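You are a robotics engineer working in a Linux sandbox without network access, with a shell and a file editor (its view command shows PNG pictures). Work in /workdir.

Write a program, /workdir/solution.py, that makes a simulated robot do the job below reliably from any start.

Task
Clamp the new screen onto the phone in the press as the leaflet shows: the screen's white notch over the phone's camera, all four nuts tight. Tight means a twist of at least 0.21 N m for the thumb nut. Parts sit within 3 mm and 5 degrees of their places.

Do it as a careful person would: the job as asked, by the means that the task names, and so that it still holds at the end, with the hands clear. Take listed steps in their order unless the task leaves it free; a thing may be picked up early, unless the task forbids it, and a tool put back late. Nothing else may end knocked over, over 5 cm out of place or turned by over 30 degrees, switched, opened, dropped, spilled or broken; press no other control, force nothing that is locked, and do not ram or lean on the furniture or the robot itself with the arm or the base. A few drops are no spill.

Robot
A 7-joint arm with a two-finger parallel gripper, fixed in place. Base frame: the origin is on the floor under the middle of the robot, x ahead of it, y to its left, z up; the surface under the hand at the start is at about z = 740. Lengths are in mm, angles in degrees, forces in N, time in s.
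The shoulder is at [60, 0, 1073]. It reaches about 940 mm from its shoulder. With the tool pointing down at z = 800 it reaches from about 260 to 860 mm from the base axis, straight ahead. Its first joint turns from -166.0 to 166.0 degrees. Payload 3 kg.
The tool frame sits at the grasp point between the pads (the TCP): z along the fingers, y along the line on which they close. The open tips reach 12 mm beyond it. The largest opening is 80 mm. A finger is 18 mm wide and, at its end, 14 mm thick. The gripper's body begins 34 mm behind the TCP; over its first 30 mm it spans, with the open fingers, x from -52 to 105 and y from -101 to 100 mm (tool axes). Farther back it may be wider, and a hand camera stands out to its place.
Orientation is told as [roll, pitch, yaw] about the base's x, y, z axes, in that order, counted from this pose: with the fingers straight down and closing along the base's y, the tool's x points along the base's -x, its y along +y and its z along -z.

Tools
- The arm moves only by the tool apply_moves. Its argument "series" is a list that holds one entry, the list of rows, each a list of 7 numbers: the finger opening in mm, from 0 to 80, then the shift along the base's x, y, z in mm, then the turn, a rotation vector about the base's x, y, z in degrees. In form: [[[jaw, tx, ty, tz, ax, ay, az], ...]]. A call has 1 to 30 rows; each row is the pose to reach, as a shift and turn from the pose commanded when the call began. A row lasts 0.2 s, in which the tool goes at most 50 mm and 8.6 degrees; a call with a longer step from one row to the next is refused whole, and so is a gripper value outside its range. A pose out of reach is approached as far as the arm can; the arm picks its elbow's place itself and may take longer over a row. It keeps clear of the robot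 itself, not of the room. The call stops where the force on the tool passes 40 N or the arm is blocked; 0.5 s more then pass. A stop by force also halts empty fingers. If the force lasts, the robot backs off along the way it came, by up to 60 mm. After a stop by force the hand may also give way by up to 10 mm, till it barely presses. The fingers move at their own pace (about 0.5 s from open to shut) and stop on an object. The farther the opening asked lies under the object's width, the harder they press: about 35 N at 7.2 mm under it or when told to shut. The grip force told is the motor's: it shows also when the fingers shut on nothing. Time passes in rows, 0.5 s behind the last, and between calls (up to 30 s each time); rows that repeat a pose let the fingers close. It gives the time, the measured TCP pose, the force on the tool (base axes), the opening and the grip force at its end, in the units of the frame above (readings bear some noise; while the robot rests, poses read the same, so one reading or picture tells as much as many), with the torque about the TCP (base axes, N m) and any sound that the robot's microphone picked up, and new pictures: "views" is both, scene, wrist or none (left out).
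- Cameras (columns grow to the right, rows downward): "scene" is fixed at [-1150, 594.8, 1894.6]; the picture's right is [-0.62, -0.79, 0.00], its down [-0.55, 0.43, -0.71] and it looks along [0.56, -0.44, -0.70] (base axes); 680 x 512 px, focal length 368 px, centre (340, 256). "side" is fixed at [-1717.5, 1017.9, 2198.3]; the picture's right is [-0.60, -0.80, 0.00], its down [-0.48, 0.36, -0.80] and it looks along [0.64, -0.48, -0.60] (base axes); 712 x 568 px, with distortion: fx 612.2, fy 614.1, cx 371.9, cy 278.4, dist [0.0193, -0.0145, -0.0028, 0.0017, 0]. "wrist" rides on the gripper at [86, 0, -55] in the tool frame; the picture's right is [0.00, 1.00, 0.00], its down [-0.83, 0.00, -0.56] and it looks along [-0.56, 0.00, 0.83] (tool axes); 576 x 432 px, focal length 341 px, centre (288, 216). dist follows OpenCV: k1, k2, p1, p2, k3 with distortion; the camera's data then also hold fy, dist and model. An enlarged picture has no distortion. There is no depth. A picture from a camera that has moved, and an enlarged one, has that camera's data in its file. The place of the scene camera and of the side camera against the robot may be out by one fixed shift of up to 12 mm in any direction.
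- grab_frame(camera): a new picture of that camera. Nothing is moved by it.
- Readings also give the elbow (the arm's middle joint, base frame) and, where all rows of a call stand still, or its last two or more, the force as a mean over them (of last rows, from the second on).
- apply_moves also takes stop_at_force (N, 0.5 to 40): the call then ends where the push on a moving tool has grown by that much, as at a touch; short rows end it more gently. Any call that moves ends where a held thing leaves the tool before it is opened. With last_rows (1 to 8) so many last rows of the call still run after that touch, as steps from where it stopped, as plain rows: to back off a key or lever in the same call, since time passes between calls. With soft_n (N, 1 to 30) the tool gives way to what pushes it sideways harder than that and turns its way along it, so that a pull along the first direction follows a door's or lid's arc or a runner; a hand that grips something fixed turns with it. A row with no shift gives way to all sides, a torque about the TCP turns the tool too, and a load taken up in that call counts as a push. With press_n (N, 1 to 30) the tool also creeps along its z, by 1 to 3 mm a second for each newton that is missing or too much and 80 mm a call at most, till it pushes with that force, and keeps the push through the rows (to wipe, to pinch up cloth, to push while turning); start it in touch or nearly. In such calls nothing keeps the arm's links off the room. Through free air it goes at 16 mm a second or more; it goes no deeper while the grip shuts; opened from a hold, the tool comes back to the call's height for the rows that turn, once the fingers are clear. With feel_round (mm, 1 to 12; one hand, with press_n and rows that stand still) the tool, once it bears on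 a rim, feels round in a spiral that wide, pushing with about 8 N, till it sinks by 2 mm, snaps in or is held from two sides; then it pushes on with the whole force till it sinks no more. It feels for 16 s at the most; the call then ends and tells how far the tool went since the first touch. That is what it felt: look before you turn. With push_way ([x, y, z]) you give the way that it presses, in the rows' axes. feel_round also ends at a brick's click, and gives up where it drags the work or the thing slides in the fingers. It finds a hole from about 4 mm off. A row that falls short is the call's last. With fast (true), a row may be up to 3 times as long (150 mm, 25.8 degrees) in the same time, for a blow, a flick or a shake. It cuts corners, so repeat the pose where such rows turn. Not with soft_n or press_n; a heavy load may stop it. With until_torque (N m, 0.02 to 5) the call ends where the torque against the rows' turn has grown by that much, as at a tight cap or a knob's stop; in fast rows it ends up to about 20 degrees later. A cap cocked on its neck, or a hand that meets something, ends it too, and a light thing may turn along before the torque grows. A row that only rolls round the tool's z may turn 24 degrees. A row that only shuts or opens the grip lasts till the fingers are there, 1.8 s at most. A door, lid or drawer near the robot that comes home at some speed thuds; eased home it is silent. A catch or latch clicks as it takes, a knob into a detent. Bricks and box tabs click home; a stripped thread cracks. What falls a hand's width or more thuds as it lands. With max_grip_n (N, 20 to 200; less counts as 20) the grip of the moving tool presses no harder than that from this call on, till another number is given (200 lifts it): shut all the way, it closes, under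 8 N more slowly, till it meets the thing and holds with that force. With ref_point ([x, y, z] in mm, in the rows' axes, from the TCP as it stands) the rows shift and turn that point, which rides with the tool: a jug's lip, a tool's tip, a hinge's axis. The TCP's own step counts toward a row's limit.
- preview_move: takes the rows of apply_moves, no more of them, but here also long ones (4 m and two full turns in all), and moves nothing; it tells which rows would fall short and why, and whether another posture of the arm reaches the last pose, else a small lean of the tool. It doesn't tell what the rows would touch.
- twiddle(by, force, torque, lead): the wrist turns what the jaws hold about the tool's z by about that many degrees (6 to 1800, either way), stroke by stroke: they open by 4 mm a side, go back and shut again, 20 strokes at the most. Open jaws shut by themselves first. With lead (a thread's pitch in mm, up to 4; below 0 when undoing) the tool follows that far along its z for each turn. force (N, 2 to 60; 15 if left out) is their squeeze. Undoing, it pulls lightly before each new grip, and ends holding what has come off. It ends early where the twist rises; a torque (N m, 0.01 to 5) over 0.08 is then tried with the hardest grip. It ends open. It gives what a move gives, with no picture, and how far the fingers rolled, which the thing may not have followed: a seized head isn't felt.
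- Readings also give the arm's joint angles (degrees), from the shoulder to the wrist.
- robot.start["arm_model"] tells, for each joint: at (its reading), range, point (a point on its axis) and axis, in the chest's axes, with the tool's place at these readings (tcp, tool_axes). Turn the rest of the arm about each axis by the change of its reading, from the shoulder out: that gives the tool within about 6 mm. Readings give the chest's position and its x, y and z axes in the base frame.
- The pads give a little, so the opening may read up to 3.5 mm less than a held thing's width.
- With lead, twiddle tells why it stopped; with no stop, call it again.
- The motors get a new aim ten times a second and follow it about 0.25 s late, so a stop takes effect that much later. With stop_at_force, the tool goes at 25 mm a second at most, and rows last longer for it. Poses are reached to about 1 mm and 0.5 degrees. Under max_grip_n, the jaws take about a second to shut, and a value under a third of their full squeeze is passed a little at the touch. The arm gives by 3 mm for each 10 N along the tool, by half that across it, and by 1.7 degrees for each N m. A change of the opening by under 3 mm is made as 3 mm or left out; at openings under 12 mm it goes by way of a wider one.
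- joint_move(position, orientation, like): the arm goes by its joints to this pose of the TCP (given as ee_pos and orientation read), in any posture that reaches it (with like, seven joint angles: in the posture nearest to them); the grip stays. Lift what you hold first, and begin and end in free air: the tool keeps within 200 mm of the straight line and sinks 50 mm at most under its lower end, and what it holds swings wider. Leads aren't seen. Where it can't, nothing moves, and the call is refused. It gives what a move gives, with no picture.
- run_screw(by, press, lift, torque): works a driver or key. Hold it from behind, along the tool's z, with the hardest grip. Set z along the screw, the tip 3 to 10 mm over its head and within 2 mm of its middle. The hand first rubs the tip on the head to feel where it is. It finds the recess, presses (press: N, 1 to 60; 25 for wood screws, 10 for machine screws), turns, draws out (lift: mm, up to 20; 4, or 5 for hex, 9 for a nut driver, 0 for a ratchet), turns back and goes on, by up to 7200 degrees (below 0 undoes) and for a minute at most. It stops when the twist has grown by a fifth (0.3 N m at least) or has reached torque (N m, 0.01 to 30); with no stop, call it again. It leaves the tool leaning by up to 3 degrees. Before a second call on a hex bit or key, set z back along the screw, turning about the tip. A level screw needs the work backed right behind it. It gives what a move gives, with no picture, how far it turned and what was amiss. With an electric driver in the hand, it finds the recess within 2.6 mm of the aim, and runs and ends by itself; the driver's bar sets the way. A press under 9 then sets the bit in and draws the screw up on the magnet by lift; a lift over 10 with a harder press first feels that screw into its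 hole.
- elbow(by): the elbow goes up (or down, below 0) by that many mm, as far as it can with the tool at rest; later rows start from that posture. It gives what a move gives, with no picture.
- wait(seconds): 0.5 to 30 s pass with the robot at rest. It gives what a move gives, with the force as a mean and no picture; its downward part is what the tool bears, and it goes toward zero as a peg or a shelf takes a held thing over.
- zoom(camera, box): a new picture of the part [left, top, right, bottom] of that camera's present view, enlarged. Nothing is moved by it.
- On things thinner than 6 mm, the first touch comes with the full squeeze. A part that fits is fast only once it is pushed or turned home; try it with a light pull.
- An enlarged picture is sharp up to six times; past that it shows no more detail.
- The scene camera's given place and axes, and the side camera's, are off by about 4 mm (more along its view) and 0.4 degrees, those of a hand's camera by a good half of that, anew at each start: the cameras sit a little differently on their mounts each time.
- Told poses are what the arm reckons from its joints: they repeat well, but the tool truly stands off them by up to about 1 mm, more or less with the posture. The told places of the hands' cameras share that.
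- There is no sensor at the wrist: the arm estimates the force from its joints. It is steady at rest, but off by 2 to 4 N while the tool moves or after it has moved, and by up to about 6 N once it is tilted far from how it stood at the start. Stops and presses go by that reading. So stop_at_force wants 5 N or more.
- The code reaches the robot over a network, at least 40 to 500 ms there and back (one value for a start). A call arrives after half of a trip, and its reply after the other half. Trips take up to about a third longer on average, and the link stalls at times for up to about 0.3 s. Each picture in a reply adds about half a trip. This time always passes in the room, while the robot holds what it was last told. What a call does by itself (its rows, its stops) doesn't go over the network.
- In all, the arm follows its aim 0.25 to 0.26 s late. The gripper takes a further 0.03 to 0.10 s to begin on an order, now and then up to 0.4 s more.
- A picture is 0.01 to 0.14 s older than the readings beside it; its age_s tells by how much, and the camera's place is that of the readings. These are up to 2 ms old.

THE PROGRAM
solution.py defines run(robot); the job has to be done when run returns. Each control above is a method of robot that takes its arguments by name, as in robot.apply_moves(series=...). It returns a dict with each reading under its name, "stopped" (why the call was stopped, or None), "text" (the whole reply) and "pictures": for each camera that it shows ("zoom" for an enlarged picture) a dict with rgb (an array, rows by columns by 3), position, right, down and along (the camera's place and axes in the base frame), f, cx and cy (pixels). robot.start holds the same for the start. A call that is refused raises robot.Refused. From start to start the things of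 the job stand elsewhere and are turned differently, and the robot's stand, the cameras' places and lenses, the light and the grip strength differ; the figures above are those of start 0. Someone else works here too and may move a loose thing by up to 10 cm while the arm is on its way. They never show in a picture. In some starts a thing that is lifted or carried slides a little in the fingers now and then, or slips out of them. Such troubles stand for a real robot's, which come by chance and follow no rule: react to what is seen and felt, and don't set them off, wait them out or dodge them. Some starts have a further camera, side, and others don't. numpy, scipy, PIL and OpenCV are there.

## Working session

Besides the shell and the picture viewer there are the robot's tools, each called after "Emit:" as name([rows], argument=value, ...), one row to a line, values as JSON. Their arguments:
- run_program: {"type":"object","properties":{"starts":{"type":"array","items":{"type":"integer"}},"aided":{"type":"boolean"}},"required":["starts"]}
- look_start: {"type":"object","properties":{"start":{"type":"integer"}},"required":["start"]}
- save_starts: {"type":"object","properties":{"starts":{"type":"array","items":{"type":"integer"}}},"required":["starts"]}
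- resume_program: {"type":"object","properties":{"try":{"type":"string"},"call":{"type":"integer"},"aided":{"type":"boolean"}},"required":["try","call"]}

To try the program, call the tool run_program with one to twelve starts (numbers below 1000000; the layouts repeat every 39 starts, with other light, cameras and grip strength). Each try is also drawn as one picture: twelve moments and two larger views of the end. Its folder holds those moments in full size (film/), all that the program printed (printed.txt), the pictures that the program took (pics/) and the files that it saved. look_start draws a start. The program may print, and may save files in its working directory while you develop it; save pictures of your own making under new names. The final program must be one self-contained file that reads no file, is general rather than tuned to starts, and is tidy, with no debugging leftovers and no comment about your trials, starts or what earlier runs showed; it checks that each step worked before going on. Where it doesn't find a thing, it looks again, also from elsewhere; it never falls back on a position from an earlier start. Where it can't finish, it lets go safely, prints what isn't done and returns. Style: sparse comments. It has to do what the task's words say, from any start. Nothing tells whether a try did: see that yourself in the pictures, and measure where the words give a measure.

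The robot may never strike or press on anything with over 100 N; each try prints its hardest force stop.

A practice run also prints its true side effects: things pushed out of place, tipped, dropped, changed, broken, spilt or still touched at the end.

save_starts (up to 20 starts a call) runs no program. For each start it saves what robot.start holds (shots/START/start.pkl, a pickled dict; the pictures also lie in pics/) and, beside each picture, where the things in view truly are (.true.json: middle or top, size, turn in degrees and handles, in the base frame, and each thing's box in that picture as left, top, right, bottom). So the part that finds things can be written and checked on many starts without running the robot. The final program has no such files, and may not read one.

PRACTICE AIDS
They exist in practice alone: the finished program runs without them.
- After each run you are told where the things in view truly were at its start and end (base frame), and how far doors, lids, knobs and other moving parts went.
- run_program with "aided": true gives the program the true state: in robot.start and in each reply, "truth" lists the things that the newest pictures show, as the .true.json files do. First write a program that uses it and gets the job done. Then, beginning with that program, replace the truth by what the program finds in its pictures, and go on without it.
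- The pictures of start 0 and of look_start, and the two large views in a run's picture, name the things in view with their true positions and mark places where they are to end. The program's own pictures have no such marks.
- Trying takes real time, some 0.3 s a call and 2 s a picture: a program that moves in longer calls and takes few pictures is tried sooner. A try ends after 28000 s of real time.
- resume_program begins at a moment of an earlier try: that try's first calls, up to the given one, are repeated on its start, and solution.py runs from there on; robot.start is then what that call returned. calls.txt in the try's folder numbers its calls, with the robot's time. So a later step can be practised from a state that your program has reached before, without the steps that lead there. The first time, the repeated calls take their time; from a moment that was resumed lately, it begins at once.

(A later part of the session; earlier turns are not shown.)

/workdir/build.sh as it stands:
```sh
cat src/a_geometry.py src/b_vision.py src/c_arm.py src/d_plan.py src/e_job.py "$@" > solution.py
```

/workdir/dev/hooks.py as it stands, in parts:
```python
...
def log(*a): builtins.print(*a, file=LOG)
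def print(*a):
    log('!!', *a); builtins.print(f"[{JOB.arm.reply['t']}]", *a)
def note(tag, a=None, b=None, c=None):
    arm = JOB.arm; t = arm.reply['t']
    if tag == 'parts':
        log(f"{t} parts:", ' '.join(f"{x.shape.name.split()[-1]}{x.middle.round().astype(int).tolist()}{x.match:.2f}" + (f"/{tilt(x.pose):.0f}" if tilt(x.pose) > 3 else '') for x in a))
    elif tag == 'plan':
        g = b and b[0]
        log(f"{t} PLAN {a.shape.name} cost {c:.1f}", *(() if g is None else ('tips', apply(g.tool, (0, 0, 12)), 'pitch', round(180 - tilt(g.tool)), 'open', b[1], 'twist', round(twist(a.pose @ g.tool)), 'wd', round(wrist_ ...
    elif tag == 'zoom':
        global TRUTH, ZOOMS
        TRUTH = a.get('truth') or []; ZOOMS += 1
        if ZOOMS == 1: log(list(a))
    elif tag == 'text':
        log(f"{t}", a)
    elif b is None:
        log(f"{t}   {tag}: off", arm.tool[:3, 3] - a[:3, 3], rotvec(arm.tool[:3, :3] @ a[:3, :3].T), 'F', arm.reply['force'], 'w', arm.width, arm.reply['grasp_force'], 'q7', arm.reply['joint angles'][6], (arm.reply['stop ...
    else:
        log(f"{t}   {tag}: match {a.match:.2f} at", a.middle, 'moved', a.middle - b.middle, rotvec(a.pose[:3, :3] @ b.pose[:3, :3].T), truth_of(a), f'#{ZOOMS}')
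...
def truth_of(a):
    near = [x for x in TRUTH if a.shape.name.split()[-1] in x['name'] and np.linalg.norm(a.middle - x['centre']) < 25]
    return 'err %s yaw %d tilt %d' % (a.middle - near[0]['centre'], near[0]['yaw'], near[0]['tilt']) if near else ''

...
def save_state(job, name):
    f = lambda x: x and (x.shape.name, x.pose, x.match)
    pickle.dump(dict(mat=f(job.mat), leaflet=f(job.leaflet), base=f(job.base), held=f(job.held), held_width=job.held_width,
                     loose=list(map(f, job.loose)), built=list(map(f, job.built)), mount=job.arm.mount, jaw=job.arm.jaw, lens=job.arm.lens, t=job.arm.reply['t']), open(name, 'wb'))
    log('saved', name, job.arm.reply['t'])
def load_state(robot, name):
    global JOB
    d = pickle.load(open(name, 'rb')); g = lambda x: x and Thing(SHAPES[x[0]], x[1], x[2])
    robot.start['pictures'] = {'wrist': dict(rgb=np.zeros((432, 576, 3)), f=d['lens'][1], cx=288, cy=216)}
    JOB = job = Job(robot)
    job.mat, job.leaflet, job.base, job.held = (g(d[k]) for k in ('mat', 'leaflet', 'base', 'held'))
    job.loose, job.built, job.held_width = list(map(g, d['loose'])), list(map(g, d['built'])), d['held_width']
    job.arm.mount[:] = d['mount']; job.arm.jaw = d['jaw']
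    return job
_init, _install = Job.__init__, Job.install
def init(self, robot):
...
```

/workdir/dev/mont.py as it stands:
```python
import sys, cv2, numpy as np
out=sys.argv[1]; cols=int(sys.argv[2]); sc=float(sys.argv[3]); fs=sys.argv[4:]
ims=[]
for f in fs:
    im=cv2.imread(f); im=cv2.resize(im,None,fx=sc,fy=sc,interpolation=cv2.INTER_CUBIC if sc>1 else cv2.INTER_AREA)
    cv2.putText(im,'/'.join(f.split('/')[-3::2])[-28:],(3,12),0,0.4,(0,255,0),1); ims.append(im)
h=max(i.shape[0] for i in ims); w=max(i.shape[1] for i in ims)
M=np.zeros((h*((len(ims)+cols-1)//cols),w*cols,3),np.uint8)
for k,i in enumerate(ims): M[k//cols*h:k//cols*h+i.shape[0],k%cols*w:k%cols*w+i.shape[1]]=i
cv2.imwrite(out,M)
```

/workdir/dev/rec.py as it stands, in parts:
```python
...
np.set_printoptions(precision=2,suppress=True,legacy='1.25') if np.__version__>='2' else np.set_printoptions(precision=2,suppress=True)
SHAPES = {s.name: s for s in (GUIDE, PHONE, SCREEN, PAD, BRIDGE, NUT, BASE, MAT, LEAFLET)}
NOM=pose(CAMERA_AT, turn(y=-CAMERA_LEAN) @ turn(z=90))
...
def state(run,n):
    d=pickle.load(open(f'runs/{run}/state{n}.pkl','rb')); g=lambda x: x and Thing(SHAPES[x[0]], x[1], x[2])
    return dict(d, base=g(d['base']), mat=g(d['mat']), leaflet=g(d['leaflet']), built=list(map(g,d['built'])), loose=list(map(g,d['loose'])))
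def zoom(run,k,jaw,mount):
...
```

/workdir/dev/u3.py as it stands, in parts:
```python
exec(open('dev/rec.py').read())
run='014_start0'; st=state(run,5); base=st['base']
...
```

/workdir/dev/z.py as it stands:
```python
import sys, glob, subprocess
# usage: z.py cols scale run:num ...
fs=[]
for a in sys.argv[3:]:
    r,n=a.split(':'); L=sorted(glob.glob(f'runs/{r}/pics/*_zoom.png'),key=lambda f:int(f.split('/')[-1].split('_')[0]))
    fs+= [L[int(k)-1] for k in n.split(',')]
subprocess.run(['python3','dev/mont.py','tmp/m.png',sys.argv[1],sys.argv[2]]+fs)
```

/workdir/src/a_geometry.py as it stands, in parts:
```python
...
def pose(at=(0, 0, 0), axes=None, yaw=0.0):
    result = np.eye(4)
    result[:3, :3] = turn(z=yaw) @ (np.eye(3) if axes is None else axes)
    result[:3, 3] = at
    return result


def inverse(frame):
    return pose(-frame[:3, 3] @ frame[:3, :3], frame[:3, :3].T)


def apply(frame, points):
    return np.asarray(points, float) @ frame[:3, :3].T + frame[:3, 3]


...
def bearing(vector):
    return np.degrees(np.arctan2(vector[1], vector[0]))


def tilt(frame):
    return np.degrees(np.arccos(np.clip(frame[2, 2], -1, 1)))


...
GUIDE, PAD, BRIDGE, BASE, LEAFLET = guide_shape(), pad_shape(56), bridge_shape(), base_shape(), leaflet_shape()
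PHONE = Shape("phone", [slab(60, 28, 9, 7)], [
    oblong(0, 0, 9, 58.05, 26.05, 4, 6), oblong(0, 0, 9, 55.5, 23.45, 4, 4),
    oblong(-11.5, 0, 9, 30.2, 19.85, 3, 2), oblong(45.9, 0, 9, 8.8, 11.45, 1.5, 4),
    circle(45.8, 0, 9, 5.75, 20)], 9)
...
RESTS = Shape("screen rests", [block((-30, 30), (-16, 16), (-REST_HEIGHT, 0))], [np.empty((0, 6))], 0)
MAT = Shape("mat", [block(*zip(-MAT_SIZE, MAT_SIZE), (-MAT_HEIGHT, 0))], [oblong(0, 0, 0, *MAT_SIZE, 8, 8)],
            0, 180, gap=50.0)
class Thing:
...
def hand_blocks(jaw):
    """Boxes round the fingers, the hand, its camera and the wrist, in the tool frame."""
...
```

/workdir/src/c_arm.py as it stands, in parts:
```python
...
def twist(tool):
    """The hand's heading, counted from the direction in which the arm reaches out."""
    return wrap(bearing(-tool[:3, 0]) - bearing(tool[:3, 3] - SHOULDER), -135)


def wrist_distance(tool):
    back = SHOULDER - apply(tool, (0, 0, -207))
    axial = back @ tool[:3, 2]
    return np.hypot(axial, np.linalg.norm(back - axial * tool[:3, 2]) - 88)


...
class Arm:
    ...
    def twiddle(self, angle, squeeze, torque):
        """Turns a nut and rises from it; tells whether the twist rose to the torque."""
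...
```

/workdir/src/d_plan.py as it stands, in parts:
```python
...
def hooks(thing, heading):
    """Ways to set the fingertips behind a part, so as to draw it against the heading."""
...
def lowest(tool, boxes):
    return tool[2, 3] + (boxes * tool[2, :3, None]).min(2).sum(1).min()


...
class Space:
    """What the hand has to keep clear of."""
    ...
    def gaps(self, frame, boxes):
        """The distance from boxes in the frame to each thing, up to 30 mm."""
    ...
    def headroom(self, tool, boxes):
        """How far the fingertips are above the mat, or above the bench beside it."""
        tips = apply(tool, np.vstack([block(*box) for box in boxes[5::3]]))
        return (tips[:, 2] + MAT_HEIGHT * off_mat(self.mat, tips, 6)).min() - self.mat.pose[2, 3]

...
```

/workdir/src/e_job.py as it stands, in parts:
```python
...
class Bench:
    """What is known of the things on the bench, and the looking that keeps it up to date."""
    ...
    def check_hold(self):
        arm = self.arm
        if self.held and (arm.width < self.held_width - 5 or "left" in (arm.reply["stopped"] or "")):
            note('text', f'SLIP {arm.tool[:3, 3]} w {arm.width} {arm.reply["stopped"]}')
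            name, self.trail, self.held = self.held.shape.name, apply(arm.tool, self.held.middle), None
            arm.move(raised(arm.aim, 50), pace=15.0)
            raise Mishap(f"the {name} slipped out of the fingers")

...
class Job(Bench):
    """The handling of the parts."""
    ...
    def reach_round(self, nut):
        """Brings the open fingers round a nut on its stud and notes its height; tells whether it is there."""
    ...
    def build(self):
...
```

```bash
        tool, placed = inverse(self.held.pose), self.base.pose @ seat
        if self.space().seating(shape, tool, self.held_width, [placed])[0] == np.inf:
            raise Mishap(f"the {shape.name} has moved in the fingers")
        goal = landing(placed, tool)
        if arm.move(at(STUD_TOP + 8), at(RIMS[shape] + 3), pace=5.0, stop_at_force=12):
            arm.move(raised(goal, -1.5 * (shape is not SCREEN)), pace=1.2, soft_n=3, stop_at_force=14)
        note('seated', goal)
        self.check_hold()
        if arm.tool[2, 3] > goal[2, 3] + 1.5 and shape is not NUT:
            arm.press(8, feel_round=3)
            note('felt', goal)
            self.check_hold()
        if arm.tool[2, 3] > goal[2, 3] + 1.5:
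            arm.move(raised(arm.aim, at(STUD_TOP + 14)[2, 3] - arm.aim[2, 3]), pace=5.0, stop_at_force=20)
            self.check_hold()
            raise Mishap(f"the {shape.name} did not go in")

    def accept(self, thing, seats):
        """Counts a part as built in if it lies in one of the seats."""
        frame = inverse(self.base.pose) @ thing.pose
        for seat in seats:
            distance = np.linalg.norm(thing.middle - apply(self.base.pose @ seat, thing.shape.middle))
            angle = apart(frame, seat)[1] * (0.6 if thing.shape is GUIDE else 1)
            if thing.shape is NUT:
                distance, angle = np.linalg.norm((frame - seat)[:3, 3] * (1, 1, 0.5)), tilt(frame) / 2
            if thing.match > 0.6 and distance < 2.6 and angle < 4:
                self.built.append(Thing(thing.shape, seat))
                return True
        return False

    def place(self, seats):
        """Puts the held part in a seat and checks it there, or lays it down for a better grip."""
        shape, space = self.held.shape, self.space()
        cost, number = space.seating(shape, inverse(self.held.pose), self.held_width,
                                     [self.base.pose @ seat for seat in seats])
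        direct = sorted(self.seat_costs(shape, seats, space), key=lambda option: option[1])
        if cost > direct[0][1] + REGRASP_COST + 2:
            return self.park([(grasp, cost - direct[0][1]) for grasp, cost in direct[:6]])
        self.insert(seats[number])
        if shape is NUT:
            self.arm.twiddle(300, 15, SNUG)
            self.held = None
        else:
            self.let_go()
        guess = Thing(shape, self.base.pose @ seats[number])
        frames = [guess.pose @ pose(yaw=yaw) for yaw in ((0, 180) if shape in (PHONE, SCREEN) else (0,))]
        views = [self.arm.picture(guess.corners)]
        seen = best_of(fit(Thing(shape, frame), views, (2, 2, 2, 2, 2, 3), self.press) for frame in frames)
        note('check', seen, guess)
        if not self.accept(seen, seats):
            self.trail = guess.middle
            raise Mishap(f"the {shape.name} was not seen in its seat")
        return True

    def install(self, shape, seats):
        """Brings a part of this kind to one of the seats that are still free."""
        seats = [seat for seat in seats if not any(
            part.shape is shape and apart(part.pose, seat)[0] < 20 for part in self.built)]

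        def step():
            if self.held:
                return self.place(seats)
            thing = self.find(shape, seats)
            if self.accept(thing, seats):
                self.loose.remove(thing)
                return True
            return self.fetch(thing, seats)

        persist(step, f"the {shape.name} could not be put in its place", 20)

    def phone_seats(self):
        """The ways round for the phone that let the wrist bring the screen the same way round."""
        seats = [pose((0, 0, PLATE), yaw=yaw) for yaw in (0, 180)]
        for screen in self.loose:
            if screen.shape is SCREEN:
                costs = [min(grasp.cost + strain(screen.pose @ grasp.tool) + strain(self.base.pose @ seat @ grasp.tool)
                             for grasp in grasps(SCREEN)) for seat in seats]
                return [seat for seat, cost in zip(seats, costs) if cost <= min(costs) + 2]
        return seats

    def reach_round(self, nut):
        """Brings the open fingers round a nut on its stud and notes its height; tells whether it is there."""
        arm = self.arm

        def above(frame, height):
            return hand(frame[:3, 3] + (0, 0, 16 + height), bearing(frame[:3, 3] - SHOULDER) + 130)

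        arm.jaw = 38.0
        self.travel(above(self.base.pose @ nut.pose, 30))
        views = [arm.picture(self.base.corners)]
        if not self.confirm_base(views):
            self.relocate_base()
        guess = Thing(NUT, self.base.pose @ nut.pose)
        seen = best_of(fit(Thing(NUT, raised(guess.pose, -drop)), views, (1, 1, 2, FIXED, FIXED, FIXED))
                       for drop in (0, (nut.pose[2, 3] - NUT_SEAT) / 2))
        note('nut', seen, guess)
        if seen.match < 0.55:
            return False
        nut.pose[2, 3] = seen.pose[2, 3] - self.base.pose[2, 3]
        note('text', f'left {nut.pose[2, 3] - NUT_SEAT:.2f}')
        if not arm.move(above(seen.pose, 0), pace=5.0, stop_at_force=12):
            arm.move(raised(arm.aim, 30))
            raise Mishap("the fingers did not get round the nut")
        return True

    def add_nut(self):
        """Puts a nut on a free stud and runs it down to the bridge."""
        seats = [pose((*STUD * way, STUD_TOP - 3), yaw=yaw) for yaw in range(0, 360, 40) for way in QUADRANTS]
        self.install(NUT, seats)
        nut, risen = self.built[-1], False

        def step():
            nonlocal risen
            if not self.reach_round(nut):
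                self.trail = apply(self.base.pose, self.built.pop().middle)
                return True
            if risen and nut.pose[2, 3] < NUT_SEAT + 1.5:
                self.arm.move(raised(self.arm.aim, 30))
                return True
            risen = self.arm.twiddle(1800, 15, SNUG)
            return False

        persist(step, "a nut does not run down its stud", 10)
        return nut in self.built

    def build(self):
        persist(self.survey, "the press was not found", 2)
        for _ in range(4):
            self.install(GUIDE, [pose((*(PEG - 6.5) * way, PLATE), yaw=bearing(way) - 45) for way in QUADRANTS])
        self.install(PHONE, self.phone_seats())
        self.install(SCREEN, [raised(self.built[-1].pose, PHONE.height)])
        self.install(PAD, [raised(self.built[-1].pose, SCREEN.height) @ pose(yaw=yaw) for yaw in (0, 180)])
        for _ in range(2):
            self.install(BRIDGE, [pose((x, 0, PLATE), yaw=yaw) for x in (-STUD[0], STUD[0]) for yaw in (90, -90)])
        for _ in range(4):
            persist(self.add_nut, "a nut does not stay on its stud", 3)
            tighten_test(self, self.built[-1])
            return
E
python3 - <<'E'
def sub(f, a, b):
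    s=open(f).read(); assert s.count(a)==1,(f,a,s.count(a)); open(f,'w').write(s.replace(a,b))
sub('/workdir/src/c_arm.py','''        spin = Rotation.from_euler("xyz", reply["orientation"], degrees=True).as_matrix()
        self.reply, self.tool, self.width = reply, pose(reply["ee_pos"], spin @ DOWN), reply["gripper_width"]
''','''        self.reply, self.tool, self.width = reply, tool_of(reply), reply["gripper_width"]
''')
sub('/workdir/src/c_arm.py','''class Arm:''','''def tool_of(reply):
    return pose(reply["ee_pos"], Rotation.from_euler("xyz", reply["orientation"], degrees=True).as_matrix() @ DOWN)


class Arm:''')
E
grep -rh "stopped" runs/01*/calls.txt | head -3; grep -h -B3 -A1 "slipped" runs/014_*/log.txt | cut -c1-220 | head -40; head -c 1500 runs/014_start2/calls.txt
```

```text
271.8   held: match 1.00 at [284.19 436.25 811.43] moved [-0.88  0.28  0.4 ] [-2.9   4.91 -0.03] err [-1.81 -0.75  2.43] yaw -150 tilt 5 #42
271.8   base: match 0.49 at [286.07 436.85 773.06] moved [ 0.81  0.8  -0.08] [-0.   -0.    0.07] err [-4.93 -2.15  0.06] yaw -151 tilt 0 #43
!! Trying again: the press is not where it was.
!! Trying again: the screen slipped out of the fingers.
292.6 parts: bridge[515, 19, 755]0.93/8 pad[625, 260, 755]0.93 nut[668, 187, 761]0.91/13 nut[407, 189, 755]0.90 nut[540, 123, 755]0.89 nut[470, 289, 756]0.86 bridge[396, 337, 763]0.84
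--
230.4   hover: match 1.00 at [310.79 727.52 751.47] moved [-0.18  0.1  -0.18] [-0.   -0.   -0.12] err [-0.21 -0.48  1.47] yaw -41 tilt 0 #35
235.4   down: off [ 0.11 -0.02  0.43] [-0.22  0.06  0.11] F [-0.2, -1.3, 1.4] w 69.5 0.0 q7 -55.5 
236.8   gripped: off [ 0.21 -0.12  0.43] [-0.22  0.06  0.11] F [-0.5, -2.5, 2.4] w 55.2 32.0 q7 -55.5 
!! Trying again: the phone slipped out of the fingers.
256.4 parts: nut[-37, 890, 752]0.98/59 bridge[625, 243, 763]0.95 nut[-18, 908, 748]0.94/61 bridge[263, 455, 761]0.94 screen[237, 653, 757]0.93 pad[615, 422, 753]0.91 nut[562, 137, 755]0.91 nut[502, 191, 754]0.91 nut[559,
--
123.3   held: match 0.86 at [243.09 568.69 820.27] moved [-1.08  0.36 -0.51] [ 0.32 -0.05 -0.09] err [ 0.09 -0.31  1.27] yaw 152 tilt 0 #23
123.3   base: match 0.92 at [311.02 564.82 773.87] moved [ 0.09 -0.29 -0.41] [-0.   -0.   -0.07] err [ 0.02 -1.18  0.87] yaw -28 tilt 0 #24
125.2   seated: off [ 0.01  0.15 13.42] [-0.16 -0.03  0.15] F [-0.6, 0.4, 0.7] w 0.0 26.3 q7 -46.5 stopped in row 4: the held thing left the tool; the commanded pose is 
!! Trying again: the corner guide slipped out of the fingers.
129.0 parts: pad[549, 378, 752]0.97 phone[102, 804, 751]0.94 nut[334, 213, 755]0.94 nut[388, 246, 754]0.93 nut[373, 159, 755]0.93 bridge[511, 277, 763]0.90 nut[470, 457, 754]0.89 screen[60, 689, 757]0.99 bridge[192, 370,
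--
60.5   hover: match 0.96 at [241.95 679.66 757.41] moved [-0.16 -0.28 -1.92] [-4.3   3.23  1.46] err [-0.05  0.66  1.41] yaw 128 tilt 0 #12
65.5   down: off [-0.13  0.13  0.39] [-0.06  0.08 -0.25] F [0.4, 1.5, 0.0] w 40.0 0.0 q7 -48.1 
66.8   gripped: off [-0.13  0.13  0.59] [-0.06  0.08 -0.25] F [0.4, 1.5, 0.3] w 25.3 41.3 q7 -48.1 
!! Trying again: the corner guide slipped out of the fingers.
74.0 parts: bridge[395, 251, 763]0.96 pad[631, 243, 752]0.96 bridge[233, 379, 763]0.94 nut[518, 104, 754]0.93 guide[45, 757, 757]0.93 nut[547, 355, 754]0.90 guide[-5, 738, 758]0.87 nut[618, 341, 754]0.85 nut[515, 405, 75
1 3.3 s apply_moves
2 3.6 s zoom
3 7.1 s apply_moves
4 7.5 s zoom
5 10.2 s apply_moves
6 10.5 s zoom
7 13.3 s apply_moves
8 13.6 s zoom
9 16.3 s apply_moves
10 16.8 s zoom
11 21.9 s apply_moves
12 22.2 s zoom
13 25.1 s apply_moves
14 25.4 s zoom
15 29.0 s apply_moves
16 29.3 s zoom
17 32.5 s apply_moves
18 32.8 s zoom
19 35.9 s apply_moves
20 36.2 s zoom
21 53.1 s apply_moves
22 53.4 s zoom
23 60.5 s apply_moves
24 60.8 s zoom
25 62.7 s apply_moves
26 65.5 s apply_moves
27 66.8 s apply_moves
28 68.2 s apply_moves
29 70.8 s apply_moves
30 74.0 s apply_moves
31 74.3 s zoom
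32 80.2 s apply_moves
33 80.5 s zoom
34 82.1 s apply_moves
35 84.9 s apply_moves
36 86.3 s apply_moves
37 87.7 s apply_moves
38 93.3 s apply_moves
39 94.8 s apply_moves
40 95.1 s zoom
41 95.7 s zoom
42 97.5 s apply_moves
43 99.9 s apply_moves
44 101.1 s apply_moves
45 102.7 s apply_moves
46 103.9 s apply_moves
47 104.2 s zoom
48 109.6 s apply_moves
49 109.9 s zoom
50 117.1 s apply_moves
51 117.4 s zoom
52 120.4 s apply_moves
53 120.7 s zoom
54 126.4 s apply_moves
55 126.7 s zoom
56 128.3 s apply_moves
57 131.1 s apply_moves
58 132.4 s apply_moves
59 133.9 s apply_moves
60 139.2 s apply_moves
61 139.4 s zoom
62 140.0 s zoom
63 141.8 s apply_moves
64 144.2 s apply_moves
65 145.6 s apply_moves
66 147.2 s apply_moves
67 148.4 s apply_moves
68 148.7 s zoom
69 154.1 s apply_moves
70 154.4 s zoom
71 160.1 s apply_moves
72 160.4 s zoom
73 161.9 s apply_moves
74 164.7 s apply_moves
75 166.2 s apply_moves
76 167.6 s ap
```

```bash
cd /workdir && sed -i 's/"left" in (arm.reply/"left the tool" in (arm.reply/' src/e_job.py && python3 - <<'E'
def sub(f, a, b):
    s=open(f).read(); assert s.count(a)==1,(f,a,s.count(a)); open(f,'w').write(s.replace(a,b))
f='dev/hooks.py'
sub(f,'''        g = b and b[0]
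        log(f"{t} PLAN {a.shape.name} cost {c:.1f}", *(() if g is None else ('tips', apply(g.tool, (0, 0, 12)), 'pitch', round(180 - tilt(g.tool)), 'open', b[1],''',
'''        g = b.grasp
        log(f"{t} PLAN {a.shape.name} cost {b.cost:.1f}", *(() if g is None else ('tips', apply(g.tool, (0, 0, 12)), 'pitch', round(180 - tilt(g.tool)), 'tilt', round(180 - tilt(a.pose @ g.tool)), 'open', b[2],''')
sub(f,"if a.shape.name.split()[-1] in x['name'] and","if a.shape.name.split()[-1] == x['name'].split()[-1] and")
sub(f,"BASE, MAT, LEAFLET)}","BASE, MAT, LEAFLET, RESTS)}")
sub(f,"leaflet=f(job.leaflet),","fixtures=list(map(f, job.fixtures)),")
sub(f,"job.mat, job.leaflet, job.base, job.held = (g(d[k]) for k in ('mat', 'leaflet', 'base', 'held'))","job.mat, job.base, job.held = (g(d[k]) for k in ('mat', 'base', 'held')); job.fixtures = list(map(g, d['fixtures']))")
sub(f,"_init, _install = Job.__init__, Job.install","_init, _install = Bench.__init__, Job.install")
sub('dev/rec.py',"BASE, MAT, LEAFLET)}","BASE, MAT, LEAFLET, RESTS)}")
sub('dev/rec.py',"leaflet=g(d['leaflet']),","fixtures=list(map(g,d.get('fixtures') or [d['leaflet']])),")
E
cat > dev/h3.py <<'E'

def tighten_test(job, nut):
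    for torque in (0.25, 0.3, 0.4, 0.5, 0.7):
        job.reach_round(nut); log('torque', torque); job.arm.twiddle(45, 60, torque)
    job.reach_round(nut)

def run(robot):
    job = Job(robot)
    try:
        job.build()
    except Stuck as e:
        print('STUCK', e)
    save_state(job, 'end.pkl')
E
sh build.sh dev/hooks.py dev/h3.py && python3 -c "import solution" && rm -f log.txt && cat dev/lay.py | head -50
```

```text
import json, numpy as np, cv2
from scipy.spatial.transform import Rotation as Rot
def things(i):
    th={}
    for c in ['scene','wrist','side']:
        for x in json.load(open(f'shots/{i}/pics/000_{c}.true.json'))['things']: th[(x['name'],tuple(x['centre']))]=x
    return list(th.values())
def Rz(a): return Rot.from_euler('z',a,degrees=True).as_matrix()
def reach(p,z):
    s=np.array([60,0,1073])-(p-207*z); a=s@z; rho=np.linalg.norm(s-a*z)
    return 719.4-np.hypot(a,rho-88)
def outline(t):
    a,b=t['size'][0]/2,t['size'][1]/2
    if 'nut' in t['name']:
        k=np.linspace(0,6.28,40); P=np.c_[a*np.cos(k),a*np.sin(k)]
    else:
        k=np.linspace(-1,1,60); P=np.vstack([np.c_[a*k,0*k+b],np.c_[a*k,0*k-b],np.c_[0*k+a,b*k],np.c_[0*k-a,b*k]])
    return P@Rz(t['yaw'])[:2,:2].T+t['centre'][:2]
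if __name__=='__main__':
  for i in range(29):
    T=things(i); s=''
    P=[t for t in T if 'mat' not in t['name'] and 'leaf' not in t['name']]
    for t in P:
        c=np.array(t['centre']); c[2]=762
        if reach(c,np.array([0,0,-1.]))<10:
            best={}
            for off in (0,20,40):
              for roll in (0,6):
                best[off,roll]=max(reach(c+R@[o,0,0],R@Rot.from_euler('xy',[rl,pt],degrees=True).apply([0,0,-1.])) for R in ([Rz(t['yaw'])] if 'guide' not in t['name'] else [Rz(t['yaw']),Rz(t['yaw']+90)]) for o in (-off,off) for pt in range(-30,31,5) for rl in (-roll,roll))
            s+=f"\n      far {t['name']} r={np.hypot(c[0]-60,c[1]):.0f} "+str({k:round(v) for k,v in best.items()})
    G=[]
    for a in range(len(P)):
        for b in range(a):
            d=np.linalg.norm(outline(P[a])[:,None]-outline(P[b]),axis=2).min()
            if d<22: G.append(f"{P[a]['name'].split()[-1]}-{P[b]['name'].split()[-1]} {d:.0f}")
    sc=[t for t in T if t['name']=='new screen'][0]; R=Rz(sc['yaw']); m=np.array(sc['centre'])+R@[215,0,0]
    loc={t['name'].split()[-1]:None for t in P}
    Q=np.vstack([(np.c_[outline(t),np.zeros(len(outline(t)))]-m)@R for t in P])
    lf=[np.round((np.array(t['centre'])-m)@R)[:2].tolist()+[t['yaw']-sc['yaw']] for t in T if 'leaf' in t['name']]
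    print(i,G,Q.min(0)[:2].round(),Q.max(0)[:2].round(),lf,s)
```

Emit:
run_program(starts=[24,9], aided=true)

```text
start 24: the program ran to its end; ended at 600 s after 251 calls; force stops 0; side effects: none; picture: runs/016_start24/film.png
truly, at the start (base frame, mm): press base middle [472.0, 602.0, 773.0], turned 66.0 degrees; corner guide middle [433.0, 341.0, 756.0], turned 100.0 degrees; corner guide middle [172.0, 694.0, 756.0], turned -25.0 degrees; corner guide middle [296.0, 418.0, 756.0], turned 42.0 degrees; corner guide middle [128.0, 734.0, 756.0], turned 54.0 degrees; screenless phone middle [331.0, 806.0, 750.0], turned -30.0 degrees; new screen middle [308.0, 654.0, 755.0], turned -45.0 degrees; rubber press pad middle [524.0, 235.0, 751.0], turned 116.0 degrees; clamp bridge middle [540.0, 389.0, 762.0], turned 141.0 degrees; clamp bridge middle [693.0, 407.0, 762.0], turned -113.0 degrees; thumb nut middle [599.0, 159.0, 753.0], turned 85.0 degrees; thumb nut middle [726.0, 301.0, 753.0], turned -116.0 degrees; thumb nut middle [803.0, 345.0, 753.0], turned 2.0 degrees; thumb nut middle [652.0, 126.0, 753.0], turned 75.0 degrees
truly, at the end (base frame, mm): press base middle [472.0, 602.0, 773.0], turned 66.0 degrees; corner guide middle [421.0, 558.0, 768.0], turned 156.0 degrees; corner guide middle [522.0, 645.0, 768.0], turned -24.0 degrees; corner guide middle [473.0, 535.0, 768.0], turned -114.0 degrees; corner guide middle [470.0, 669.0, 768.0], turned 66.0 degrees; screenless phone middle [353.0, 849.0, 750.0], turned -27.0 degrees; new screen middle [308.0, 654.0, 755.0], turned -45.0 degrees; rubber press pad middle [524.0, 235.0, 751.0], turned 116.0 degrees; clamp bridge middle [540.0, 389.0, 762.0], turned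 141.0 degrees; clamp bridge middle [693.0, 407.0, 762.0], turned -113.0 degrees; thumb nut middle [599.0, 159.0, 753.0], turned 85.0 degrees; thumb nut middle [726.0, 301.0, 753.0], turned -116.0 degrees; thumb nut middle [803.0, 345.0, 753.0], turned 2.0 degrees; thumb nut middle [652.0, 126.0, 753.0], turned 75.0 degrees; mini computer middle [103.0, 1018.0, 774.0], turned -45.0 degrees; white plug middle [41.0, 917.0, 751.0], turned -45.0 degrees
[600.1] STUCK the phone could not be put in its place

start 9: the program crashed; ended at 225 s after 94 calls; force stops 0; side effects: none; picture: runs/016_start9/film.png
truly, at the start (base frame, mm): press base middle [320.0, 585.0, 773.0], turned 15.0 degrees; corner guide middle [-100.0, 775.0, 753.0], turned -133.0 degrees; corner guide middle [-40.0, 811.0, 756.0], turned -178.0 degrees; corner guide middle [80.0, 501.0, 756.0], turned -5.0 degrees; corner guide middle [28.0, 746.0, 756.0], turned -21.0 degrees; screenless phone middle [190.0, 829.0, 750.0], turned -34.0 degrees; new screen middle [131.0, 689.0, 755.0], turned -45.0 degrees; rubber press pad middle [543.0, 467.0, 751.0], turned 121.0 degrees; clamp bridge middle [158.0, 462.0, 762.0], turned -9.0 degrees; clamp bridge middle [514.0, 327.0, 762.0], turned 22.0 degrees; thumb nut middle [368.0, 262.0, 753.0], turned 19.0 degrees; thumb nut middle [417.0, 397.0, 753.0], turned -27.0 degrees; thumb nut middle [562.0, 223.0, 753.0], turned -71.0 degrees; thumb nut middle [633.0, 312.0, 753.0], turned -4.0 degrees; grey work mat middle [283.0, 537.0, 747.0], turned -45.0 degrees
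truly, at the end (base frame, mm): press base middle [320.0, 585.0, 773.0], turned 15.0 degrees; corner guide middle [-100.0, 775.0, 753.0], turned -133.0 degrees; corner guide middle [254.0, 597.0, 768.0], turned 104.0 degrees; corner guide middle [386.0, 573.0, 768.0], turned -75.0 degrees; corner guide middle [269.0, 541.0, 768.0], turned -166.0 degrees; screenless phone middle [190.0, 829.0, 750.0], turned -34.0 degrees; new screen middle [131.0, 689.0, 755.0], turned -45.0 degrees; rubber press pad middle [543.0, 467.0, 751.0], turned 121.0 degrees; clamp bridge middle [158.0, 462.0, 762.0], turned -9.0 degrees; clamp bridge middle [514.0, 327.0, 762.0], turned 22.0 degrees; thumb nut middle [368.0, 262.0, 753.0], turned 19.0 degrees; thumb nut middle [417.0, 397.0, 753.0], turned -27.0 degrees; thumb nut middle [562.0, 223.0, 753.0], turned -71.0 degrees; thumb nut middle [633.0, 312.0, 753.0], turned -4.0 degrees; white plug middle [-135.0, 952.0, 751.0], turned -45.0 degrees; white lead middle [-234.0, 918.0, 749.0]
[197.6] Trying again: the corner guide was not seen where it had been.
Traceback (most recent call last):
  File "solution.py", line 1582, in run
    job.build()
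    ~~~~~~~~~^^
  File "solution.py", line 1510, in build
    self.install(GUIDE, [pose((*(PEG - 6.5) * way, PLATE), yaw=bearing(way) - 45) for way in QUADRANTS])
    ~~~~~~~~~~~~^^^^^^^^^^^^^^^^^^^^^^^^^^^^^^^^^^^^^^^^^^^^^^^^^^^^^^^^^^^^^^^^^^^^^^^^^^^^^^^^^^^^^^^^
  File "solution.py", line 1571, in install
    save_state(self, f'state{len(self.built)}.pkl'); return _install(self, shape, seats)
                                                            ~~~~~~~~^^^^^^^^^^^^^^^^^^^^
  File "solution.py", line 1450, in install
    persist(step, f"the {shape.name} could not be put in its place", 20)
    ~~~~~~~^^^^^^^^^^^^^^^^^^^^^^^^^^^^^^^^^^^^^^^^^^^^^^^^^^^^^^^^^^^^^
  File "solution.py", line 958, in persist
    result = step()
  File "solution.py", line 1448, in step
    return self.fetch(thing, seats)
           ~~~~~~~~~~^^^^^^^^^^^^^^
  File "solution.py", line 1255, in fetch
    if self.hover(thing, plan):
       ~~~~~~~~~~^^^^^^^^^^^^^
  File "solution.py", line 1266, in hover
    self.travel(over(thing.pose @ plan.grasp.tool, 50))
    ~~~~~~~~~~~^^^^^^^^^^^^^^^^^^^^^^^^^^^^^^^^^^^^^^^^
  File "solution.py", line 1018, in travel
    moved = arm.move(*stops, goal, pace=22.0 if self.held else 40.0)
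  File "solution.py", line 748, in move
    return self.follow(route([self.aim, *tools], pace), **options)
           ~~~~~~~~~~~^^^^^^^^^^^^^^^^^^^^^^^^^^^^^^^^^^^^^^^^^^^^
  File "solution.py", line 740, in follow
    reply = self.robot.apply_moves(series=[rows], **options)
Refused: row 1 steps farther than a row can; nothing moved
```

```bash
cd /workdir && grep -n -A28 "saved state4" runs/016_start24/log.txt | cut -c1-200; echo; tail -22 runs/016_start9/log.txt | cut -c1-260
```

```text
45:saved state4.pkl 204.6
46-207.5 parts: nut[653, 125, 756]1.00/5 nut[806, 346, 753]0.99/7 nut[727, 301, 753]0.94 nut[600, 159, 753]0.94 bridge[694, 408, 762]0.93 pad[525, 235, 751]1.00 bridge[542, 389, 761]0.99 screen[309, 6
47-207.5 PLAN phone cost inf
48-207.5 DRAW [4.95 8.69 0.  ] tilt 164 cost 93.9
49-218.1   drawn: off [ 8.18 13.65  0.11] [ 0.14  0.25 -0.04] F [-0.5, -0.7, -1.3] w 59.8 0.0 q7 17.2 
50-223.1 parts: nut[653, 125, 756]1.00/5 nut[806, 346, 753]0.99/7 nut[727, 301, 753]0.94 nut[600, 159, 753]0.94 bridge[694, 408, 762]0.93 pad[525, 235, 751]1.00 bridge[542, 389, 761]0.99 screen[309, 6
51-223.1 PLAN phone cost inf
52-223.1 DRAW [4.92 8.71 0.  ] tilt 164 cost 94.7
53-233.4   drawn: off [ 8.08 14.19 -0.03] [-0.27 -0.07  0.12] F [0.3, -0.5, 0.4] w 59.8 0.0 q7 16.8 
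54-238.3 parts: nut[653, 125, 756]1.00/5 nut[806, 346, 753]0.99/7 nut[727, 301, 753]0.94 nut[600, 159, 753]0.94 bridge[694, 408, 762]0.93 pad[525, 235, 751]1.00 bridge[542, 389, 761]0.99 screen[309, 6
55-238.3 PLAN phone cost inf
56-238.3 DRAW [4.88 8.73 0.  ] tilt 164 cost 95.3
57-249.0   drawn: off [ 8.08 13.37 -0.5 ] [-0.13  0.18  0.21] F [-1.2, -1.5, 0.3] w 59.8 0.0 q7 15.3 
58-254.4 parts: nut[653, 125, 756]1.00/5 nut[806, 346, 753]0.99/7 nut[727, 301, 753]0.94 nut[600, 159, 753]0.94 bridge[694, 408, 762]0.93 pad[525, 235, 751]1.00 bridge[542, 389, 761]0.99 screen[309, 6
59-254.4 PLAN phone cost inf
60-254.4 DRAW [4.81 8.77 0.  ] tilt 164 cost 96.5
61-264.5   drawn: off [ 7.67 13.58  0.39] [ 0.09 -0.05 -0.15] F [-0.4, -0.5, -0.2] w 59.8 0.1 q7 15.1 
62-269.6 parts: nut[653, 125, 756]1.00/5 nut[806, 346, 753]0.99/7 nut[727, 301, 753]0.94 nut[600, 159, 753]0.94 bridge[694, 408, 762]0.93 pad[525, 235, 751]1.00 bridge[542, 389, 761]0.99 screen[309, 6
63-269.6 PLAN phone cost inf
64-269.6 DRAW [4.8  8.77 0.  ] tilt 164 cost 97.9
65-280.1   drawn: off [ 7.7  13.62 -0.3 ] [-0.13 -0.04  0.28] F [-1.1, -0.6, -0.9] w 59.8 0.0 q7 13.4 
66-284.9 parts: nut[653, 125, 756]1.00/5 nut[806, 346, 753]0.99/7 nut[727, 301, 753]0.94 nut[600, 159, 753]0.94 bridge[694, 408, 762]0.93 pad[525, 235, 751]1.00 bridge[542, 389, 761]0.99 screen[309, 6
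67-284.9 PLAN phone cost inf
68-284.9 DRAW [4.73 8.81 0.  ] tilt 156 cost 99.2
69-295.3   drawn: off [ 7.4  13.78  0.75] [-0.05  0.34 -0.07] F [-1.8, -1.4, 0.0] w 59.8 0.1 q7 16.2 
70-300.3 parts: nut[653, 125, 756]1.00/5 nut[806, 346, 753]0.99/7 nut[727, 301, 753]0.94 nut[600, 159, 753]0.94 bridge[694, 408, 762]0.93 pad[525, 235, 751]1.00 bridge[542, 389, 761]0.99 screen[309, 6
71-300.3 PLAN phone cost inf
72-300.3 DRAW [4.61 8.87 0.  ] tilt 156 cost 99.4
73-311.2   drawn: off [ 7.46 14.08  0.5 ] [-0.    0.   -0.06] F [-0.2, -2.1, 1.7] w 59.8 0.0 q7 15.6 

112.7   held: match 0.88 at [266.27 539.12 825.57] moved [-1.78 -1.18  0.7 ] [-0.1  -0.    0.56] err [-0.73 -0.88  1.57] yaw -165 tilt 0 #18
112.7   base: match 0.93 at [318.52 584.08 774.2 ] moved [-0.68  0.5   0.21] [-0.   -0.   -0.22] err [-1.48 -0.92  1.2 ] yaw 15 tilt 0 #19
120.0   seated: off [ 0.55  0.01 -0.24] [-0.05 -0.19  0.12] F [0.5, 0.4, 2.4] w 25.5 38.6 q7 55.7 
124.3   check: match 0.98 at [268.09 540.94 769.22] moved [0.67 0.21 0.02] [ 0.03 -0.29 -0.35] err [-0.91 -0.06  1.22] yaw -166 tilt 0 #20
saved state2.pkl 124.3
128.9 parts: pad[542, 468, 752]0.91 nut[368, 261, 754]0.86 phone[187, 830, 751]0.85 nut[563, 223, 753]0.85 screen[130, 689, 756]0.84 nut[633, 313, 752]0.84 bridge[513, 328, 763]0.84 nut[416, 398, 754]0.82 bridge[158, 462, 763]0.99/4 guide[-43, 812, 755]0.94 nu
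128.9 PLAN corner guide cost 3.2 tips [0.   6.5  7.48] pitch 16 tilt 16 open 40 twist -4 wd 681
134.7   hover: match 0.92 at [-41.45 810.87 757.25] moved [ 1.15 -1.45  2.58] [-0.   -0.   -1.58] err [-1.45 -0.13  1.25] yaw -178 tilt 0 #22
140.2   down: off [-0.2   0.13 -0.06] [-0.2  -0.1   0.09] F [-0.3, 1.3, -0.2] w 39.7 0.1 q7 15.9 
141.5   gripped: off [-0.2   0.13 -0.06] [-0.2  -0.1   0.09] F [-0.3, 1.4, -0.4] w 25.5 39.4 q7 15.9 
148.2   held: match 0.88 at [252.25 595.14 825.29] moved [-0.07 -0.6   0.14] [-0.07 -0.09 -0.12] err [-0.75 -0.86  1.29] yaw 105 tilt 0 #23
148.2   base: match 0.87 at [318.77 584.24 774.15] moved [ 0.25  0.16 -0.05] [-0.   -0.    0.38] err [-1.23 -0.76  1.15] yaw 15 tilt 0 #24
155.6   seated: off [ 0.15  0.52 -0.37] [-0.15 -0.12 -0.3 ] F [1.5, 1.7, 2.2] w 25.5 39.0 q7 74.4 
159.7   check: match 0.96 at [253.05 596.13 769.06] moved [ 0.3   0.44 -0.08] [-0.02 -0.12 -0.65] err [-0.95 -0.87  1.06] yaw 104 tilt 0 #25
saved state3.pkl 159.7
172.3 parts: guide[-102, 775, 752]0.91/15 bridge[157, 460, 763]0.88 phone[188, 830, 751]0.86 nut[561, 223, 759]0.86/11 bridge[513, 328, 763]0.85 screen[130, 689, 755]0.85 pad[542, 468, 752]0.85 nut[632, 313, 754]0.80 nut[416, 397, 754]0.80 nut[367, 261, 754]0.
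197.6 parts: bridge[157, 460, 763]0.88 phone[188, 830, 751]0.86 nut[561, 223, 759]0.86/11 bridge[513, 328, 763]0.85 screen[130, 689, 755]0.85 pad[542, 468, 752]0.85 nut[632, 313, 754]0.80 nut[416, 397, 754]0.80 nut[367, 261, 754]0.79
!! Trying again: the corner guide was not seen where it had been.
212.7 parts: guide[-102, 774, 755]0.92/17 guide[-102, 774, 755]0.92/16 guide[-102, 774, 755]0.91/164
212.7 parts: bridge[157, 460, 763]0.88 phone[188, 830, 751]0.86 nut[561, 223, 759]0.86/11 bridge[513, 328, 763]0.85 screen[130, 689, 755]0.85 pad[542, 468, 752]0.85 nut[632, 313, 754]0.80 nut[416, 397, 754]0.80 nut[367, 261, 754]0.79 guide[-102, 774, 755]0.92/
212.7 PLAN corner guide cost 7.9 tips [6.5  0.   8.66] pitch 24 tilt 28 open 34 twist -47 wd 712
212.7 NO FREE PATH
```

```bash
cd /workdir && cat > dev/v1.py <<'E'
exec(open('dev/rec.py').read())
st=state('016_start24',4); base=st['base']
press=[base]+[Thing(p.shape,base.pose@p.pose) for p in st['built']]
thing=[t for t in st['loose'] if t.shape is PHONE][0]
rest=st['fixtures']+press+[t for t in st['loose'] if t is not thing]
everything,space=Space(st['mat'],rest+[thing]),Space(st['mat'],rest)
print(thing.middle,bearing(thing.pose[:3,0]),apply(inverse(st['mat'].pose),thing.corners)[::2,:2], apply(inverse(st['mat'].pose),st['fixtures'][0].pose[:3,3]))
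for heading in bearing(thing.pose[:3,0])+np.arange(0,360,90):
    print(round(heading))
    for tool,jaw,cost in hooks(thing,heading):
        if wrist_distance(tool)<730:
            b=hand_blocks(jaw)
            print('  ',round(twist(tool)),round(180-tilt(tool)),round(wrist_distance(tool)),round(everything.cost(tool,jaw),1),round(lowest(tool,b[:5])-746),round(everything.headroom(tool,b),1),everything.gaps(tool,b[5:]).argmin(),everything.gaps(tool,b[5:]).min().round(1),everything.gaps(tool,b[:5]).argmin(),everything.gaps(tool,b[:5]).min().round(1))
E
python3 dev/v1.py; python3 dev/z.py 2 1 016_start24:28 016_start9:26; grep -c . runs/016_start24/log.txt
```

```text
[331.44 806.47 750.38] -29.750648332313233 [[-363.88   77.1 ]
 [-378.65  131.11]
 [-248.13  108.74]
 [-262.9   162.76]] [ 17.28 219.3   -5.53]
-30
60
   -11 40 724 inf -17 1.5 16 6.1 14 8.2
   169 40 724 inf 17 1.5 16 6.1 16 8.0
150
240
   168 0 729 inf 47 1.5 16 6.0 0 30.0
   168 8 701 2.7 45 1.5 16 7.4 0 30.0
   168 16 676 1.4 42 1.5 16 8.9 0 30.0
   168 24 656 1.4 36 1.5 16 10.8 14 26.1
   168 32 640 1.4 26 1.5 16 13.2 14 17.0
   168 40 630 2.5 17 1.5 16 16.2 14 7.3
   -12 40 630 inf -17 1.5 16 16.2 14 0.0
   -12 32 640 inf -1 1.5 16 13.2 14 0.0
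   -12 24 656 0.3 16 1.5 16 10.8 14 10.5
   -12 16 676 0.2 31 1.5 16 8.9 14 23.5
   -12 8 701 1.6 45 1.5 16 7.4 0 30.0
   -12 0 729 inf 47 1.5 16 6.0 0 30.0
127
```

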